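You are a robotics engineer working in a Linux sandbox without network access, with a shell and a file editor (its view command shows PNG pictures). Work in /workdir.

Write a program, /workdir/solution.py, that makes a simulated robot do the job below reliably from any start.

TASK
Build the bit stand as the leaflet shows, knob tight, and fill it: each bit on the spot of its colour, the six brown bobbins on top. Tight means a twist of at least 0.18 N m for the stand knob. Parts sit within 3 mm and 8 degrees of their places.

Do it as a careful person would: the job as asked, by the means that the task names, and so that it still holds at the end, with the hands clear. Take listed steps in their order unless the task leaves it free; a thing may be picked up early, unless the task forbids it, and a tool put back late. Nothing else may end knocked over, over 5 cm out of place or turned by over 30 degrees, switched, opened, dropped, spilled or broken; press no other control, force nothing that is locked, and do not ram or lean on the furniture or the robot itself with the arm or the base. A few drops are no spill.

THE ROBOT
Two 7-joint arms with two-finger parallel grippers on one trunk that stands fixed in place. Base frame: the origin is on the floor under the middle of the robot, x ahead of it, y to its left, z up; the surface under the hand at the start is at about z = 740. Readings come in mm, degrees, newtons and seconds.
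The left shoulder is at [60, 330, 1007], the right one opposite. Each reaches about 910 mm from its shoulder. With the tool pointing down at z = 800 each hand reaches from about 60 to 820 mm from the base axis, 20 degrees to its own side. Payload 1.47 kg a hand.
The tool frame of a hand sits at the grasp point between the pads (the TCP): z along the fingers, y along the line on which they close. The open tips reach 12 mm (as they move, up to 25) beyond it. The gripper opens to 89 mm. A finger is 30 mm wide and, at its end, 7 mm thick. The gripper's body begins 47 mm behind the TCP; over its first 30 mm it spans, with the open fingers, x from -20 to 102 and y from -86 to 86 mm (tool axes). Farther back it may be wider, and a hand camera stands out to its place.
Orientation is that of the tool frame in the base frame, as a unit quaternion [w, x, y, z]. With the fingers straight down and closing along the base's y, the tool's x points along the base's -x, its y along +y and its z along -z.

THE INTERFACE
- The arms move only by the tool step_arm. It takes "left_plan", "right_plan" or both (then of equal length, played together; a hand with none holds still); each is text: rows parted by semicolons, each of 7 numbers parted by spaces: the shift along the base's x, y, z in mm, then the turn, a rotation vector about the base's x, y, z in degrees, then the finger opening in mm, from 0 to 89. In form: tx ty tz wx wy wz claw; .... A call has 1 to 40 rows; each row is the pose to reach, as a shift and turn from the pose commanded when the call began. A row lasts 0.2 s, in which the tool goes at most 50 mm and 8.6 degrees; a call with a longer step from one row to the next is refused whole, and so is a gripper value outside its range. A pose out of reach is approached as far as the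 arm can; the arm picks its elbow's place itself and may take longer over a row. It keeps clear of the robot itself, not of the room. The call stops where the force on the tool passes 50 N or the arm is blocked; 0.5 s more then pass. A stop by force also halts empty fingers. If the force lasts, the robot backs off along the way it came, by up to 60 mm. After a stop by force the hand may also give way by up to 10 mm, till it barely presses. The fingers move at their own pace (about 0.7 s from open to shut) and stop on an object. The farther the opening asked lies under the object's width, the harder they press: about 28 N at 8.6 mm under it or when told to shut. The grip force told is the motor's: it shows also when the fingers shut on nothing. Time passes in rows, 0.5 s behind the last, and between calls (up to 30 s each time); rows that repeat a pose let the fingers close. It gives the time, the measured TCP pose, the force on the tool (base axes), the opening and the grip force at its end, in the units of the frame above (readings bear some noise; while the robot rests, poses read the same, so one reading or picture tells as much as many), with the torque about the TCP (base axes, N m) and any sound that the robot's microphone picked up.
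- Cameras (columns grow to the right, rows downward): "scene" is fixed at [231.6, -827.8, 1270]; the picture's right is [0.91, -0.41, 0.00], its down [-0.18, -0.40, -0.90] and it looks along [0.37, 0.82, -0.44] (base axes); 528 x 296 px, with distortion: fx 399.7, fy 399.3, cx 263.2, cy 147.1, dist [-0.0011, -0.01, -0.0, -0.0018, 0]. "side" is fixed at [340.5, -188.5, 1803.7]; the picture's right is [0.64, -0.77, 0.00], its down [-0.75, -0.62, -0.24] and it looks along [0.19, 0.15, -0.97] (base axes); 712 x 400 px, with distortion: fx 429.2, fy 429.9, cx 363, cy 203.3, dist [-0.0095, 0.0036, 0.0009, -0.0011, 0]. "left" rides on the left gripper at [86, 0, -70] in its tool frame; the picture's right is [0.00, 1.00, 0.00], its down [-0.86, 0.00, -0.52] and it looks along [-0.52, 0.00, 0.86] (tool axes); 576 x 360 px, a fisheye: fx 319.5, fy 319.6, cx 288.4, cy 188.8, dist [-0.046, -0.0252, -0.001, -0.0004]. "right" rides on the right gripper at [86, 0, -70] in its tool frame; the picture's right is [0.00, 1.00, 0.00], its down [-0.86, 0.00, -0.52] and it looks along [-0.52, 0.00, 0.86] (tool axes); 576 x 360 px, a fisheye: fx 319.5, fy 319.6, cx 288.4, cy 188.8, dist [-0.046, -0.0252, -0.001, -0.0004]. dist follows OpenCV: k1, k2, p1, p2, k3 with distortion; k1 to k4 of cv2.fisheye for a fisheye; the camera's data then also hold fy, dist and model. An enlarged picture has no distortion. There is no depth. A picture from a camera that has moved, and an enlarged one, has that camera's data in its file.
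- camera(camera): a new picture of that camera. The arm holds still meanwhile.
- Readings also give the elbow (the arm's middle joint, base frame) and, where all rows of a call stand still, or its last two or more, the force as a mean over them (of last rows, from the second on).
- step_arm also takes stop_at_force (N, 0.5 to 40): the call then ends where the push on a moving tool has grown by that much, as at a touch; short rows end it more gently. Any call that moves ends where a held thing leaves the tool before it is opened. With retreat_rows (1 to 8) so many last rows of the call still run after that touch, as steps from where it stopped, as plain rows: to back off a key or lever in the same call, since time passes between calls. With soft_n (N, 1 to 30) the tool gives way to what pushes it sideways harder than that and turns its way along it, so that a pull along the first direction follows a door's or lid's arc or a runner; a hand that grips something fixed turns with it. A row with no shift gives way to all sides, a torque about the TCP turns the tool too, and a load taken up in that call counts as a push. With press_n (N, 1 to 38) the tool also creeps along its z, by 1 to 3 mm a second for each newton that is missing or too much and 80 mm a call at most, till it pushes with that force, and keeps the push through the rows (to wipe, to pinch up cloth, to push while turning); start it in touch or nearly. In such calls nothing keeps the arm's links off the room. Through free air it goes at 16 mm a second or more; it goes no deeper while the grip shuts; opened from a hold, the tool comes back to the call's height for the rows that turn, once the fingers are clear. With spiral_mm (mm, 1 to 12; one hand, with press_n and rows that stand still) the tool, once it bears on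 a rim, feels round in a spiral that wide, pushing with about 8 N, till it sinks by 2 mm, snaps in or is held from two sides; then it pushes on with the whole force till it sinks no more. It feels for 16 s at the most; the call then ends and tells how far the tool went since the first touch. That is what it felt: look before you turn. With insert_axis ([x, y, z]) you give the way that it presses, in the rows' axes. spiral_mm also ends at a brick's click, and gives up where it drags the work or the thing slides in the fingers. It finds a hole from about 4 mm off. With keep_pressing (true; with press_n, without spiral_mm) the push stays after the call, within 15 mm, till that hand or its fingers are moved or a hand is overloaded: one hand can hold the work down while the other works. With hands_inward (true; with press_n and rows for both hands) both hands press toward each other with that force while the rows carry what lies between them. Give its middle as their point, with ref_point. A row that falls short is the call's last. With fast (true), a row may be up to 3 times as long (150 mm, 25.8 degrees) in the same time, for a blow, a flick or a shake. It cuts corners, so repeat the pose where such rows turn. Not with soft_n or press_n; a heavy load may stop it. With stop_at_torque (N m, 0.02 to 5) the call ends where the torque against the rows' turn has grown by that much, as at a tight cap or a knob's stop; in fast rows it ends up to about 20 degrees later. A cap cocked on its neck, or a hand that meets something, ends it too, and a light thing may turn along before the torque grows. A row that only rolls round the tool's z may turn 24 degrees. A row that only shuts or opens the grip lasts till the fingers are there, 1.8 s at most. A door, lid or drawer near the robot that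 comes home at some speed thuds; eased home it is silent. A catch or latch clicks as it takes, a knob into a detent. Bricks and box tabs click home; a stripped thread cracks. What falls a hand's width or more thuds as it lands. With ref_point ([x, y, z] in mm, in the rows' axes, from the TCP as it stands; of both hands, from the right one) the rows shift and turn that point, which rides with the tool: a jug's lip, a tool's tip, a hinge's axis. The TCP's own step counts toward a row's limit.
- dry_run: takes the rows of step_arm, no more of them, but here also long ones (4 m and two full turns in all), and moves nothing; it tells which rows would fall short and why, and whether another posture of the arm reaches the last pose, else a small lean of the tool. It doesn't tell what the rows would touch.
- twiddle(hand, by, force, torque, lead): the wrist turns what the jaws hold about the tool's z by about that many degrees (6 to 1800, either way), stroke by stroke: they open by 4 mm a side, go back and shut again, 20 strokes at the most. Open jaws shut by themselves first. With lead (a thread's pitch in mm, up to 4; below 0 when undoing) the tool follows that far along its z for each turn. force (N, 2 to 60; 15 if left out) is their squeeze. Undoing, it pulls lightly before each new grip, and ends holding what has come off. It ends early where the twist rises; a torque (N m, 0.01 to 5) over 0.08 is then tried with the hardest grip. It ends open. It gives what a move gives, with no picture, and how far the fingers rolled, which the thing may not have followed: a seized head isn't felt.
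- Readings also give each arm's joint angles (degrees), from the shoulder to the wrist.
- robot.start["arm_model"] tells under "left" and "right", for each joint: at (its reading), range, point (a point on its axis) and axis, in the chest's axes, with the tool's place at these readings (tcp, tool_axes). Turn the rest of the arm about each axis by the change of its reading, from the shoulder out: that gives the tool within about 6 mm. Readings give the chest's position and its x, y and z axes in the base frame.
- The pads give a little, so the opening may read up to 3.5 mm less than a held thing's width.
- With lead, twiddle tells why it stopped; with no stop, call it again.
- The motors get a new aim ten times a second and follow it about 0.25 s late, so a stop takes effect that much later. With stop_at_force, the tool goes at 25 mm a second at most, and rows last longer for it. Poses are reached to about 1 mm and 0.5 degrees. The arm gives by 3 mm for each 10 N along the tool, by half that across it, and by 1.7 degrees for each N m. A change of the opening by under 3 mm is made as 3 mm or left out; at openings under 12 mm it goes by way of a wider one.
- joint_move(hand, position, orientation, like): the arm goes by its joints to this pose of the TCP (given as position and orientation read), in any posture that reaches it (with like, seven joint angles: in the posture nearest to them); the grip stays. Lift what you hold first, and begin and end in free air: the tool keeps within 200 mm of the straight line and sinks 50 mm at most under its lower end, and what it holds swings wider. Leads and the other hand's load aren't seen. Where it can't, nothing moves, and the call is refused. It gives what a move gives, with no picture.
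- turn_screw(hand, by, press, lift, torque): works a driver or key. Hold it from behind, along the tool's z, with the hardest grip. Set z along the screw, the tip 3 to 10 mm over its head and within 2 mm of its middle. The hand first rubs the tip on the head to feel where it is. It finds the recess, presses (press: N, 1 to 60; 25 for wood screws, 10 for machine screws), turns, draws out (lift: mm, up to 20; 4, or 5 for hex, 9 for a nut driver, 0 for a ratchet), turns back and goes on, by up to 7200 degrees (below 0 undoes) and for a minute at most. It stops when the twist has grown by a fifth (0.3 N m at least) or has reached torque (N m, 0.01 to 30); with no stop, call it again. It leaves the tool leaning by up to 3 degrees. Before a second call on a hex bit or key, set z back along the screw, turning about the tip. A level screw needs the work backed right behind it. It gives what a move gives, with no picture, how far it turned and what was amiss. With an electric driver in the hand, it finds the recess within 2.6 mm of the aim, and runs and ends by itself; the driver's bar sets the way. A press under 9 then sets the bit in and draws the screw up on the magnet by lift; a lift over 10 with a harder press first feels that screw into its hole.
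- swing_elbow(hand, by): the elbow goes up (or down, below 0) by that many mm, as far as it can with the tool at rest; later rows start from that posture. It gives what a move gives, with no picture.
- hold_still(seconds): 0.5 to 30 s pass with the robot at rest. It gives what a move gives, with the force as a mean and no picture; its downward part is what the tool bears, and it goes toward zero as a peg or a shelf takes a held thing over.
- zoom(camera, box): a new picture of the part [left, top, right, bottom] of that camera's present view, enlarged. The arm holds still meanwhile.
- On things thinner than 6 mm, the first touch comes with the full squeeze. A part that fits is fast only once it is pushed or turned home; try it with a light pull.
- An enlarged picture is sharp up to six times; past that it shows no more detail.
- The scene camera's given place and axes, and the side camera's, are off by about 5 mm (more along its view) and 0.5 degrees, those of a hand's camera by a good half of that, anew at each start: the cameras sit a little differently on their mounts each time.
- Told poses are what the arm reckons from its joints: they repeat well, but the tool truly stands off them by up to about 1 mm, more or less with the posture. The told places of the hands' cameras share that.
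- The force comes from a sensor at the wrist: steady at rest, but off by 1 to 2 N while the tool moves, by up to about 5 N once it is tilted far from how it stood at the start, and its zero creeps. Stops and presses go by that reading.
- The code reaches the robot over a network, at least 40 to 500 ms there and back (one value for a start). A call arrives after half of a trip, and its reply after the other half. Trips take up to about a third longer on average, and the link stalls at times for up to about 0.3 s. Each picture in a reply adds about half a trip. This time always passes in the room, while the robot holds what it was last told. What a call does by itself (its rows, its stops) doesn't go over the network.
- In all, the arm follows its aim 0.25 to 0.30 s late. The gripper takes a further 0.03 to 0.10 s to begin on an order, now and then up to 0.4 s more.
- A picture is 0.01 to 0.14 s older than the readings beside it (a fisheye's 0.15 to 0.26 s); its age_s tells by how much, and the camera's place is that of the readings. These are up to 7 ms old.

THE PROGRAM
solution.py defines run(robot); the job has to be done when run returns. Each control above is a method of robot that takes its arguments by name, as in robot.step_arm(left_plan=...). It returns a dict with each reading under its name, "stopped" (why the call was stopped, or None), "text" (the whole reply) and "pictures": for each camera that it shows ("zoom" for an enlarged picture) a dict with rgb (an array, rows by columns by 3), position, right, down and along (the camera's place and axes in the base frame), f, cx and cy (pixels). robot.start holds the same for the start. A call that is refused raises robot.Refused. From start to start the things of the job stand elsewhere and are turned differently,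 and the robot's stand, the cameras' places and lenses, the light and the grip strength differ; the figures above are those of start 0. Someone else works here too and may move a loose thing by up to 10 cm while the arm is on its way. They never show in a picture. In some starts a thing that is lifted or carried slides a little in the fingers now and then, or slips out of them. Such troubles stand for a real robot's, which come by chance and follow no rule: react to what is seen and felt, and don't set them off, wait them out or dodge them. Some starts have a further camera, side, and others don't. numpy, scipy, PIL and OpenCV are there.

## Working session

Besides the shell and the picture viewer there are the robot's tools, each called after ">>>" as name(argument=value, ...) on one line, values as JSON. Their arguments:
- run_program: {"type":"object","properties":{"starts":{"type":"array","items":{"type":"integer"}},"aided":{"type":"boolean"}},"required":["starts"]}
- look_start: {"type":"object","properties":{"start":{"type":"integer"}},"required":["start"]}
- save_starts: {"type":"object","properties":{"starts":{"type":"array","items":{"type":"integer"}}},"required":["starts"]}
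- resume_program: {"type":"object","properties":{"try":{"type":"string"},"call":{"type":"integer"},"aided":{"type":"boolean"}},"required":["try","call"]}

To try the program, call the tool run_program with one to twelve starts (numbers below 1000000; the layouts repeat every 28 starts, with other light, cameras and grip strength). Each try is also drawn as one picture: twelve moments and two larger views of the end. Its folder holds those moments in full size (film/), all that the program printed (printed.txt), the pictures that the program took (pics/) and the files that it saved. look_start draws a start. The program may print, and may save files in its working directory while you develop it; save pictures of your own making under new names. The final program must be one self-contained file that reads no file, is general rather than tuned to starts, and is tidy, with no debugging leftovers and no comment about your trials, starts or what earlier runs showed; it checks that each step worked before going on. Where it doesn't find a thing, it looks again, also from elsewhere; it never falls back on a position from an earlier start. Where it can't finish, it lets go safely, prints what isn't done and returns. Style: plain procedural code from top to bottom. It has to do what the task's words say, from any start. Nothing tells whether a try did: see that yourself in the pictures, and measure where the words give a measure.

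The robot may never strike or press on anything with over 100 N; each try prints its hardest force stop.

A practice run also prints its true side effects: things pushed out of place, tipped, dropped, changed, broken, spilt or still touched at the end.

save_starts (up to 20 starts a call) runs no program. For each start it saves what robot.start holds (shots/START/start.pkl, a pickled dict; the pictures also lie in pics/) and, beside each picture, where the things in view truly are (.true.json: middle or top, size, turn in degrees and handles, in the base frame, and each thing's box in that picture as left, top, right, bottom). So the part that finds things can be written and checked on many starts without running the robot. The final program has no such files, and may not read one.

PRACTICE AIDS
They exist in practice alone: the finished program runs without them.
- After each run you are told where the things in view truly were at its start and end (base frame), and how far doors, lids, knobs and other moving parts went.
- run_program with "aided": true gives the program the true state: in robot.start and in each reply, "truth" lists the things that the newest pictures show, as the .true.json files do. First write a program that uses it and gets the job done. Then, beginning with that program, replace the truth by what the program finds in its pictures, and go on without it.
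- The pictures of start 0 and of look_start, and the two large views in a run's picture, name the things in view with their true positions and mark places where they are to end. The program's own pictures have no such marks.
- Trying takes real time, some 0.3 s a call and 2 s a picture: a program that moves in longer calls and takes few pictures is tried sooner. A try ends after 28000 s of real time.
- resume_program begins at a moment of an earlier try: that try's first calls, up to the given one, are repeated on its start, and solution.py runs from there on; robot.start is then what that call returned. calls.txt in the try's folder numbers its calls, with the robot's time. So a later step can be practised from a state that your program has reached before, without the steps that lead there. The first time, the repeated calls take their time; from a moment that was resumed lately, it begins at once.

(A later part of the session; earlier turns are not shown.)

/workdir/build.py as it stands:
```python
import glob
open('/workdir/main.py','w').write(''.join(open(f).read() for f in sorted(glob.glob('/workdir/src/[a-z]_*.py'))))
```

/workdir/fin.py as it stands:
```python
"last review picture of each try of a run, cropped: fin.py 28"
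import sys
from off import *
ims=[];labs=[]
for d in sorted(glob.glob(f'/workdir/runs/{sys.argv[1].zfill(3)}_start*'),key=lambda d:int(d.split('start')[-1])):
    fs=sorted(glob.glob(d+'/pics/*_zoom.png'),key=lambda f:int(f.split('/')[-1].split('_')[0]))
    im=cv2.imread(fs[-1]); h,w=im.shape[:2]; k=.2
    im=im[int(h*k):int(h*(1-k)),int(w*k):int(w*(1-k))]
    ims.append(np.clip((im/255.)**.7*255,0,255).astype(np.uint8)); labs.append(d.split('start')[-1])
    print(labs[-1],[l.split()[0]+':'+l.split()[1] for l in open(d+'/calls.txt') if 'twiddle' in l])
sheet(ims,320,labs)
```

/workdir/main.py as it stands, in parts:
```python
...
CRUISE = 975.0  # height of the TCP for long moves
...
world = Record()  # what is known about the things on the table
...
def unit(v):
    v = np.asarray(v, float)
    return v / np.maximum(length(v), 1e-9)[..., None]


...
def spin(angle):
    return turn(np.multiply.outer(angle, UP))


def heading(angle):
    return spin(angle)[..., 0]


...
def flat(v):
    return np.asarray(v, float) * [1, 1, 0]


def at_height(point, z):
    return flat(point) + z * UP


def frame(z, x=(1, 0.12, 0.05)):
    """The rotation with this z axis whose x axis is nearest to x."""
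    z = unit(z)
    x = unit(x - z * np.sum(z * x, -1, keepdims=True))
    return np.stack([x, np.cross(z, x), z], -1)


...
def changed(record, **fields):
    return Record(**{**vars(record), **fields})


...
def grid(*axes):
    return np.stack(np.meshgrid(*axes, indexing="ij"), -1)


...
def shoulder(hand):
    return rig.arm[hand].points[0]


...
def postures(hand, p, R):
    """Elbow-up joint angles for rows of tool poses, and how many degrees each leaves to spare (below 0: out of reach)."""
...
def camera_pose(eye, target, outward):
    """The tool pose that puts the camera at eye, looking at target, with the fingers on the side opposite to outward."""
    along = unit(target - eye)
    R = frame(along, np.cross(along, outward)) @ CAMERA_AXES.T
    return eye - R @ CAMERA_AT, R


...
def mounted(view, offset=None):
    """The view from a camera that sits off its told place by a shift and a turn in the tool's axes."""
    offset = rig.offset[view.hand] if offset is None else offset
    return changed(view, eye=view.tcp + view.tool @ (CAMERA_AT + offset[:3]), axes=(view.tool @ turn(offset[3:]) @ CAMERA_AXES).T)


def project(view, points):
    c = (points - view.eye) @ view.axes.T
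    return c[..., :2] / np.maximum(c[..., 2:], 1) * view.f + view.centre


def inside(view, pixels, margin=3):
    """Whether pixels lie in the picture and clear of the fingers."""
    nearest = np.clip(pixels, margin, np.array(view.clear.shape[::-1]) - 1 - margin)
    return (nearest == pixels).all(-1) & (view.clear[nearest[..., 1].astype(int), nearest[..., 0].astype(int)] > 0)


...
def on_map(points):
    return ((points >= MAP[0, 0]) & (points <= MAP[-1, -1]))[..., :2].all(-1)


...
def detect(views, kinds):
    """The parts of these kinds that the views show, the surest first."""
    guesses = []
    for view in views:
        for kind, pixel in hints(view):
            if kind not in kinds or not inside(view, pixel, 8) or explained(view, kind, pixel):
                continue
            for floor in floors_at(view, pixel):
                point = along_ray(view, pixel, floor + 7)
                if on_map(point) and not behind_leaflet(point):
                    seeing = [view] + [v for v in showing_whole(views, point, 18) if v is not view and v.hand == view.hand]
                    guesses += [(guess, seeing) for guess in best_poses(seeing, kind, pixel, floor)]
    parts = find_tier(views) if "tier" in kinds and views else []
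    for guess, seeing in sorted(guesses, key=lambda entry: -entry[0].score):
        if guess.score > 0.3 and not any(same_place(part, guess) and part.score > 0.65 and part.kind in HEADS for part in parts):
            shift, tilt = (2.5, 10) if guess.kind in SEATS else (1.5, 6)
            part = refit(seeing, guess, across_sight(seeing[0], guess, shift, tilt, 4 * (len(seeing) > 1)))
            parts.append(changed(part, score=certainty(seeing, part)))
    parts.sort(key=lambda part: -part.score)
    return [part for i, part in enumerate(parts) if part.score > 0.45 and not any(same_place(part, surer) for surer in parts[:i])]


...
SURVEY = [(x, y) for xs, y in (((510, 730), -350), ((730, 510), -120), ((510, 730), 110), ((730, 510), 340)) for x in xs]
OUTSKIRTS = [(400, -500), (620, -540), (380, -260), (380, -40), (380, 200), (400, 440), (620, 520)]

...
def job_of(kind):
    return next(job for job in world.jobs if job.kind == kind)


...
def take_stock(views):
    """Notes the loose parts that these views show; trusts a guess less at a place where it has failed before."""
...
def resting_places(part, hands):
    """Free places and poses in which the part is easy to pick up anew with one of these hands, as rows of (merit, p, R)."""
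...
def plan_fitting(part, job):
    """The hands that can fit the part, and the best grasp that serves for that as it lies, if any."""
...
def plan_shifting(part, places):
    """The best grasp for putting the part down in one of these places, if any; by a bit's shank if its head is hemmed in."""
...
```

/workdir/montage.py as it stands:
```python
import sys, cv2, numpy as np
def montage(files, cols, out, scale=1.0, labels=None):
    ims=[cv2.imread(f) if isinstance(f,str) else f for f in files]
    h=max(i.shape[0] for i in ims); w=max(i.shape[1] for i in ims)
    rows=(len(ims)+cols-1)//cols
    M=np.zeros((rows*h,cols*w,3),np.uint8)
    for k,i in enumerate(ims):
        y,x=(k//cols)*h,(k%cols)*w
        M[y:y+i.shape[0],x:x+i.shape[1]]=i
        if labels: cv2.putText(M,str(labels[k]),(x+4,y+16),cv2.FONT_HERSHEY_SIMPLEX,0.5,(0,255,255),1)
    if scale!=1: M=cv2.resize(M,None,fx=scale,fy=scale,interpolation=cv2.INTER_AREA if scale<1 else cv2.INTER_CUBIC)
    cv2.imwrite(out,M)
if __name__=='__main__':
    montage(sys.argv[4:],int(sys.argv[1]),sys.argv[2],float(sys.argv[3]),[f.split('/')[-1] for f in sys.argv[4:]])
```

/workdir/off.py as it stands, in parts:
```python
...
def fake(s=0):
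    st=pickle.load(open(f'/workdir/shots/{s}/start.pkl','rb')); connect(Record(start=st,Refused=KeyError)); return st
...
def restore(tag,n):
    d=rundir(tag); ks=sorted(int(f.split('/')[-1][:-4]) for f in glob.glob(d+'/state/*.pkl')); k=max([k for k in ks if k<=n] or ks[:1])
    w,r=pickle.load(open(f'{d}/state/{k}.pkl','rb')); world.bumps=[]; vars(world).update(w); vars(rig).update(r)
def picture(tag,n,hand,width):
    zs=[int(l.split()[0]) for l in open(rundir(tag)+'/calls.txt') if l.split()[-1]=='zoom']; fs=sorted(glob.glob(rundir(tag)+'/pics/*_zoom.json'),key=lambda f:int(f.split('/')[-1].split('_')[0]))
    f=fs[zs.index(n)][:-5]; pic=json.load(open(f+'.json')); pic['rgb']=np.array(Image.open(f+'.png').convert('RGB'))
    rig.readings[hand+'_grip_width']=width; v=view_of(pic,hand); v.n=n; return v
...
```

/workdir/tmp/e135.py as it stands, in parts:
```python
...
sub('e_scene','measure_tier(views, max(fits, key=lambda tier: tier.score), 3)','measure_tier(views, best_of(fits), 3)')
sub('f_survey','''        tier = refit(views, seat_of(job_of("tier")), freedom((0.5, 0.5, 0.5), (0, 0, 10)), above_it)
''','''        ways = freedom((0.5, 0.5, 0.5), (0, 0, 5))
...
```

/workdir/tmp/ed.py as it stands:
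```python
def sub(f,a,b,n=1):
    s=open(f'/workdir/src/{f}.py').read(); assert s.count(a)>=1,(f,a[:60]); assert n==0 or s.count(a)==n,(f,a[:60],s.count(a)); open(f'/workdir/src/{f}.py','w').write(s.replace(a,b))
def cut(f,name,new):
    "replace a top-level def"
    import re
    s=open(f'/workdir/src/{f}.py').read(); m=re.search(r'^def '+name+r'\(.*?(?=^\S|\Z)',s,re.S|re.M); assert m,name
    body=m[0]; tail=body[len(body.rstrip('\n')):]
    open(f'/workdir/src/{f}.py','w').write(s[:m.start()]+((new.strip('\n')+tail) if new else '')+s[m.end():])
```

View /workdir/tmp/m.png

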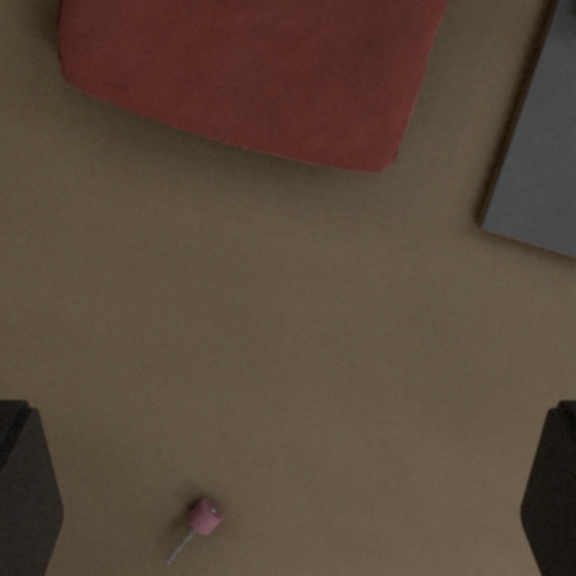

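```bash
cd /workdir && grep -n -E "^===|stock|plan_|^pink|best_resting|grip <" runs/032_start58/log.txt | grep -n -i -E "pink" | cut -c1-250 | head -30; cat > t99.py <<'E'
import glob,re,numpy as np
# where are parts put down
for d in sorted(glob.glob('runs/03[12]_start*')):
    L=open(d+'/log.txt').readlines(); out=[]
    for l in L:
        if "{'stop_at_force': 2}" in l:
            m=re.search(r'p\[\s*([-\d.]+)\s+([-\d.]+)\s+([-\d.]+)',l); out.append(tuple(round(float(x)) for x in m.groups()))
    print(d[5:],out)
E
python t99.py
```

```text
1:57:   stock 49.8s pink95@685,131,757/-0.1 tier92@521,-220,795/1.0 black83@547,165,755/-0.0 brown82@651,-315,756/-0.0 red82@583,321,759/-0.0 purple80@702,149,760/0.1 orange80@757,-26,757/-0.4 brown80@735,-149,757/-0.2 brown77@744,-251,757/-0.3 brown
3:62:   stock 20.7s pink87@685,131,758/-0.3 brown82@718,118,755/0.0 purple76@702,149,760/-0.0 grey71@729,98,760/0.0
9:109:   stock 2.2s pink83@684,130,760/0.3 green74@592,95,793/1.0 black74@547,163,756/0.0
31:289:=== pink bit call 262 t474 real 499 cpu 44
32:293:   stock 3.7s pink90@685,131,757/-0.0 brown83@718,119,756/0.0 purple73@702,149,760/-0.0
33:294:   plan_fitting 0.9s <kind=pink p=[684.89 130.82 757.1 ] R=[-0.24  0.97 -0.02] score=0.90> [[right, left], None]
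34:295:   plan_shifting 1.9s [left, <kind=pink p=[27.45  0.    9.  ] R=[ 0.87  0.   -0.5 ] lean=-60.00 touch=[ -0.  -0. -19.]>, [689.45 112.55 779.01], z[ 0.13 -0.5  -0.86]]
35:308:      grip <kind=pink p=[27.99 -0.04  8.85] R=[ 0.87 -0.   -0.5 ] lean=-60.00 touch=[ -0.  -0. -19.] hand=left> 
36:316:=== pink bit call 287 t530 real 546 cpu 48
37:321:   stock 1.3s pink68@387,139,753/-0.3
38:322:   plan_fitting 0.4s <kind=pink p=[386.97 139.14 753.27] R=[ 0.51 -0.82 -0.27] score=0.68> [[right, left], None]
39:323:   plan_shifting 0.6s [left, <kind=pink p=[ 6.  0. 17.] R=[ 0.97  0.   -0.26] lean=-75.00 touch=[0. 0. 0.]>, [388.8  136.17 770.96], z[-0.27  0.43 -0.86]]
40:330:   plan_fitting 1.1s <kind=pink p=[385.84 139.99 748.03] R=[ 0.5  -0.87 -0.01] score=0.68> [[right, left], [right, <kind=pink p=[-11.   0.  17.] R=[-0.42  0.   -0.91] lean=25 touch=[0. 0. 0.]>, [391.27 130.59 765.12], z[-0.46  0.79 -0.42]]]
41:345:      grip <kind=pink p=[-10.65   0.02  17.17] R=[-0.42 -0.01 -0.91] lean=25 touch=[0. 0. 0.] hand=right> 
42:347:pink bit: the part slipped out of the fingers
43:348:=== pink bit call 314 t590 real 591 cpu 52
48:386:pink bit: no loose pink part is in sight
49:387:=== pink bit call 386 t699 real 686 cpu 66
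53:412:pink bit: no loose pink part is in sight
54:413:=== pink bit call 441 t782 real 767 cpu 80
57:435:pink bit: no loose pink part is in sight
58:436:=== pink bit call 490 t854 real 841 cpu 91
61:458:pink bit: no loose pink part is in sight
62:459:=== pink bit call 539 t928 real 909 cpu 102
66:484:pink bit: no loose pink part is in sight
67:485:=== pink bit call 594 t1016 real 997 cpu 116
70:507:pink bit: no loose pink part is in sight
71:508:=== pink bit call 643 t1092 real 1068 cpu 128
75:533:pink bit: no loose pink part is in sight
76:534:=== pink bit call 698 t1177 real 1144 cpu 141
031_start50 [(353, -21, 766), (352, -22, 765), (353, -20, 769), (382, 57, 768), (388, 54, 769), (384, -8, 771), (394, 28, 770), (716, 194, 778), (716, 76, 781), (714, 82, 780), (564, -216, 778), (561, -241, 776), (590, -210, 777)]
031_start51 [(452, 267, 766), (439, 33, 770), (762, 293, 776), (760, 291, 776), (762, 294, 778), (759, 236, 775), (766, 147, 778), (432, 334, 766), (592, -88, 776), (606, -194, 778)]
031_start52 [(381, -10, 769), (382, 234, 768), (563, -305, 779), (716, 87, 778), (724, 145, 775), (712, 207, 776), (569, -254, 775), (564, -244, 777), (564, -245, 778)]
031_start53 [(389, 45, 768), (386, 230, 770), (387, -11, 770), (711, 233, 775), (712, 233, 776), (383, 204, 771), (531, -187, 778), (565, -198, 777), (566, -187, 777), (565, -280, 781), (571, -320, 776)]
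031_start68 [(712, 237, 779), (710, 239, 776), (709, 168, 775), (385, 54, 769), (712, 235, 775), (584, -204, 777), (592, -212, 774), (565, -308, 776), (715, 78, 778)]
031_start70 [(388, 227, 770), (731, 81, 782), (716, 141, 778), (713, 237, 777), (570, -192, 778), (562, -303, 775), (565, -218, 778), (570, -256, 776)]
031_start71 [(733, 232, 776), (384, -7, 768), (716, 198, 777), (718, 225, 775), (386, 22, 771), (735, 249, 774), (564, -189, 778), (565, -280, 774), (556, -243, 774), (563, -184, 775)]
031_start72 [(385, 82, 768), (533, -156, 777), (390, 56, 766), (537, -161, 777), (380, 18, 767), (379, 48, 766), (709, 48, 774), (717, 226, 776), (713, 173, 777), (536, -290, 775), (537, -160, 777)]
031_start74 [(715, 206, 776), (716, 232, 777), (711, 174, 775), (716, 140, 782), (719, 226, 774), (712, 237, 779), (712, 238, 777), (716, 143, 780), (716, 83, 779), (584, -202, 777), (563, -303, 774)]
031_start77 [(431, 166, 770), (435, 232, 776), (763, 112, 779), (440, 72, 766), (439, 227, 774), (760, 228, 776), (435, -71, 775), (596, -246, 774), (621, -230, 775), (612, -304, 775), (618, -254, 775)]
031_start82 [(368, 69, 766), (389, 35, 766), (390, 14, 769), (715, 281, 779), (386, 10, 770), (566, -140, 778), (568, -142, 778), (717, 121, 776), (564, -166, 777), (715, 191, 775)]
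031_start83 [(389, 140, 766), (715, 276, 775), (716, 279, 778), (712, 287, 776), (564, -138, 778), (569, -142, 777), (561, -254, 775), (586, -130, 778), (561, -254, 776)]
032_start56 [(375, 49, 772), (708, 234, 776), (710, 81, 779), (384, 227, 769), (711, 141, 778), (559, -245, 775), (558, -316, 775), (555, -242, 775), (558, -277, 777)]
032_start57 [(371, 115, 769), (697, 91, 777), (695, 131, 776), (702, 140, 777), (373, -34, 772), (558, -290, 775), (550, -186, 779), (699, 49, 778)]
032_start58 [(566, -309, 778), (376, 157, 770)]
032_start59 [(381, 131, 769), (723, 274, 777), (717, 228, 780), (718, 227, 778), (712, 236, 779), (718, 226, 778), (563, -181, 777), (541, -200, 777), (564, -247, 776), (716, 113, 779)]
032_start60 [(379, 19, 771), (383, 205, 770), (383, 116, 767), (717, 200, 778), (719, 226, 775), (386, -39, 770), (562, -185, 775), (568, -179, 775), (562, -304, 776), (569, -255, 778)]
032_start61 [(390, 275, 768), (714, 195, 777), (718, 123, 779), (541, -151, 775), (566, -233, 778), (583, -262, 774)]
032_start62 [(385, -10, 768), (713, -93, 779), (731, 170, 777), (715, 228, 778), (718, 223, 776), (713, 115, 776), (568, -305, 775), (715, -7, 776), (564, -221, 777)]
032_start63 [(389, 102, 772), (565, -190, 778), (709, 137, 776), (721, 114, 776), (710, 137, 775), (549, -162, 774), (384, 228, 769), (714, 204, 778), (715, 171, 778), (562, -187, 776), (717, 74, 779), (565, -191, 781)]
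032_start64 [(380, 15, 768), (390, -40, 768), (359, -3, 767), (716, 163, 778), (386, 168, 771), (710, 237, 779), (535, -191, 778), (539, -199, 776), (716, 71, 783), (570, -195, 779)]
032_start65 [(716, 11, 777), (382, 68, 766), (716, 13, 777), (382, 285, 769), (545, -212, 778), (525, -200, 783), (567, -168, 778), (540, -234, 776), (570, -172, 777), (561, -164, 776), (717, 259, 777), (561, -224, 775)]
032_start66 [(404, 173, 766), (713, 208, 777), (389, -62, 770), (711, 238, 778), (715, 114, 779), (570, -302, 776)]
032_start67 [(713, 286, 775), (713, 255, 776), (716, 214, 775), (718, 306, 779), (716, 279, 779), (556, -133, 778), (566, -141, 779), (564, -140, 777)]
```

```bash
cd /workdir && cat > t100.py <<'E'
from off import *
st=fake(0)
restore('32_58',383)
v0=picture('32_58',383,'left',88.9)
def pv(place,span=285):
    t=at_height(np.r_[place,0],750); hand='left' if t[1]>-10 else 'right'
    outward = unit(flat(t - shoulder(hand))); eye = at_height(t, 1085)
    choices = sorted(grid([0, 50, -50, 100, -100, 160, 230], [0, 60, -60, 120, -120]).reshape(-1, 2), key=length)
    p, R = map(np.array, zip(*[camera_pose(eye - retreat * outward, t, spin(roll) @ outward) for retreat, roll in choices]))
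    p[:, 2] = np.maximum(p[:, 2], CRUISE)
    j,sp=postures(hand, p, R); i=np.flatnonzero(sp > 12)[0]
    print(place,hand,choices[i],j[i].round(),p[i].round())
    return mounted(changed(v0,tcp=p[i],tool=R[i]))
G=grid(np.arange(860,180,-4),np.arange(720,-720,-4),[748])[:,:,0]
ims=[]
for O in (OUTSKIRTS,[(340, -520), (620, -540), (330, -280), (330, -50), (330, 190), (340, 440), (620, 520)]):
    c=sum(inside(v,project(v,G),8).astype(int) for v in map(pv,SURVEY+O))
    im=cv2.cvtColor((np.minimum(c,3)*80).astype(np.uint8),cv2.COLOR_GRAY2BGR); im[(860-240)//4]=(0,0,255)
    ims.append(cv2.resize(im,None,fx=2,fy=2))
cv2.imwrite('tmp/m.png',np.vstack(ims))
E
python t100.py | tail -14
```

```text
(730, -350) right [0 0] [ -2.  12.  -0. 112.  -0.  24.   0.] [ 692. -349.  981.]
(730, -120) right [0 0] [ 17.  18.  -0. 104.  -0.  27.   0.] [ 694. -131.  981.]
(510, -120) right [-50   0] [ 25. -11.   0. 133.  -0.  35.   0.] [ 507. -121.  987.]
(510, 110) left [-50   0] [ 26. -10.  -0. 132.   0.  35.   0.] [508. 111. 987.]
(730, 110) left [0 0] [ 18.  19.   0. 103.   0.  27.  -0.] [694. 122. 981.]
(730, 340) left [0 0] [ -1.  12.   0. 112.   0.  24.  -0.] [692. 339. 981.]
(510, 340) left [0 0] [ -1. -31.  -0. 156.   0.  24.   0.] [472. 339. 981.]
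(340, -520) right [-50   0] [-34. -46.   0. 159.  -0.  45.   0.] [ 338. -518.  987.]
(620, -540) right [0 0] [-21.  -1.  -0. 128.  -0.  21.   0.] [ 585. -527.  981.]
(330, -280) right [ 0 60] [-16. -49.  -6. 158.  28.  73. -99.] [ 317. -316.  981.]
(330, -50) right [-50  60] [ 29. -13.  -2. 131.  30.  67. -90.] [365. -61. 985.]
(330, 190) left [  0 -60] [  5. -42.  -6. 155.  29.  68. -98.] [328. 228. 981.]
(340, 440) left [-50   0] [-21. -57.   0. 164.   0.  51.   0.] [337. 439. 987.]
(620, 520) left [0 0] [-19.  -2.   0. 130.   0.  21.  -0.] [584. 508. 981.]
```

View /workdir/tmp/m.png

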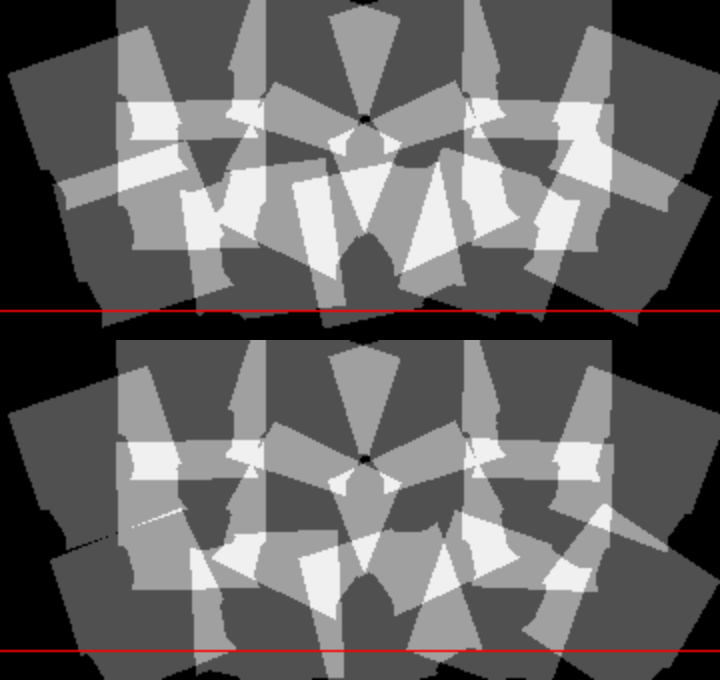

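```bash
cd /workdir/tmp && cat > e136.py <<'E'
from ed import *
cut('e_scene','on_map','''
def on_table(point):
    return 190 < point[0] < 910 and abs(point[1]) < 680
''')
sub('e_scene','if on_map(point) and','if on_table(point) and')
sub('f_survey','OUTSKIRTS = [(400, -500), (620, -540), (380, -260), (380, -40), (380, 200), (400, 440), (620, 520)]','OUTSKIRTS = [(380, -500), (620, -540), (360, -260), (360, -40), (360, 200), (380, 440), (620, 520)]')
E
python e136.py && cd .. && python build.py && cat > t101.py <<'E'
from off import *
st=fake(0)
restore('32_58',383)
v=picture('32_58',383,'left',88.9)
part=take_stock([v])[0]; print(part.kind,part.p)
job=job_of('pink')
def show(g): return None if not g else (g[0],g[1].lean,g[2].round(),g[3][:,2].round(2))
world.doubt=0.3
for xy in [(266,437),(250,330),(250,150),(240,0),(260,-200),(250,-330),(300,-550),(400,620)]:
    out=[]
    for a in (0,90,180,270):
        part.p=np.r_[xy,part.p[2]]; part.R=frame(heading(a))
        hands,f=plan_fitting(part,job)
        g=f or plan_shifting(part,resting_places(part,hands))
        out.append(('fit' if f else 'shift' if g else 'NONE'))
    print(xy,out,show(g))
E
python t101.py
```

```text
pink [266.39 436.67 748.04]
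(266, 437) ['shift', 'fit', 'shift', 'shift'] ('left', np.float64(-118.65163991828415), array([266., 439., 770.]), array([ 0.  , -0.48, -0.88]))
(250, 330) ['fit', 'fit', 'shift', 'fit'] ('left', 25, array([255., 316., 768.]), array([-0.11,  0.91, -0.41]))
(250, 150) ['fit', 'fit', 'shift', 'fit'] ('right', 35, array([250., 141., 768.]), array([ 0.  ,  0.82, -0.57]))
(240, 0) ['fit', 'shift', 'fit', 'shift'] ('right', np.float64(100.44656678186738), array([240.,  -5., 768.]), array([ 0.  , -0.18, -0.98]))
(260, -200) ['fit', 'fit', 'shift', 'fit'] ('right', 30, array([ 263., -208.,  768.]), array([-0.06,  0.87, -0.5 ]))
(250, -330) ['fit', 'fit', 'shift', 'fit'] ('right', 25, array([ 252., -340.,  767.]), array([-0.05,  0.91, -0.42]))
(300, -550) ['shift', 'shift', 'shift', 'shift'] ('right', np.float64(84.6817047081115), array([ 300., -558.,  767.]), array([ 0.  ,  0.09, -1.  ]))
(400, 620) ['fit', 'fit', 'fit', 'shift'] ('left', np.float64(-112.8955972401141), array([400., 617., 769.]), array([ 0.  , -0.39, -0.92]))
```

```bash
cd /workdir && cp main.py tmp/main_run033.py && cp main.py solution.py && awk 'length>130' main.py | head; python -c "import ast;ast.parse(open('solution.py').read())" && python fin.py 32 | tail -30
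```

```text
56 ['749:1568.3', '753:1632.1', '757:1670.5', '758:1682.6']
57 ['708:1411.8', '712:1475.8', '716:1513.2', '717:1525.0']
58 []
59 ['799:1651.5', '803:1714.6', '807:1752.5', '808:1764.2']
60 ['745:1451.6', '749:1515.0', '753:1551.9', '754:1563.5']
61 ['701:1549.1', '705:1614.3', '709:1640.8', '710:1652.9']
62 ['750:1809.5', '754:1875.5', '758:1913.2', '759:1925.5']
63 ['832:2017.5', '836:2082.8', '840:2131.9', '841:2144.3']
64 ['776:1603.0', '780:1667.1', '784:1704.6', '785:1716.1']
65 ['760:1607.6', '764:1670.6', '768:1717.2', '769:1729.2']
66 ['791:1582.5', '795:1646.6', '799:1683.8', '800:1695.4']
67 ['745:1468.1', '749:1531.1', '753:1568.2', '754:1579.3']
```

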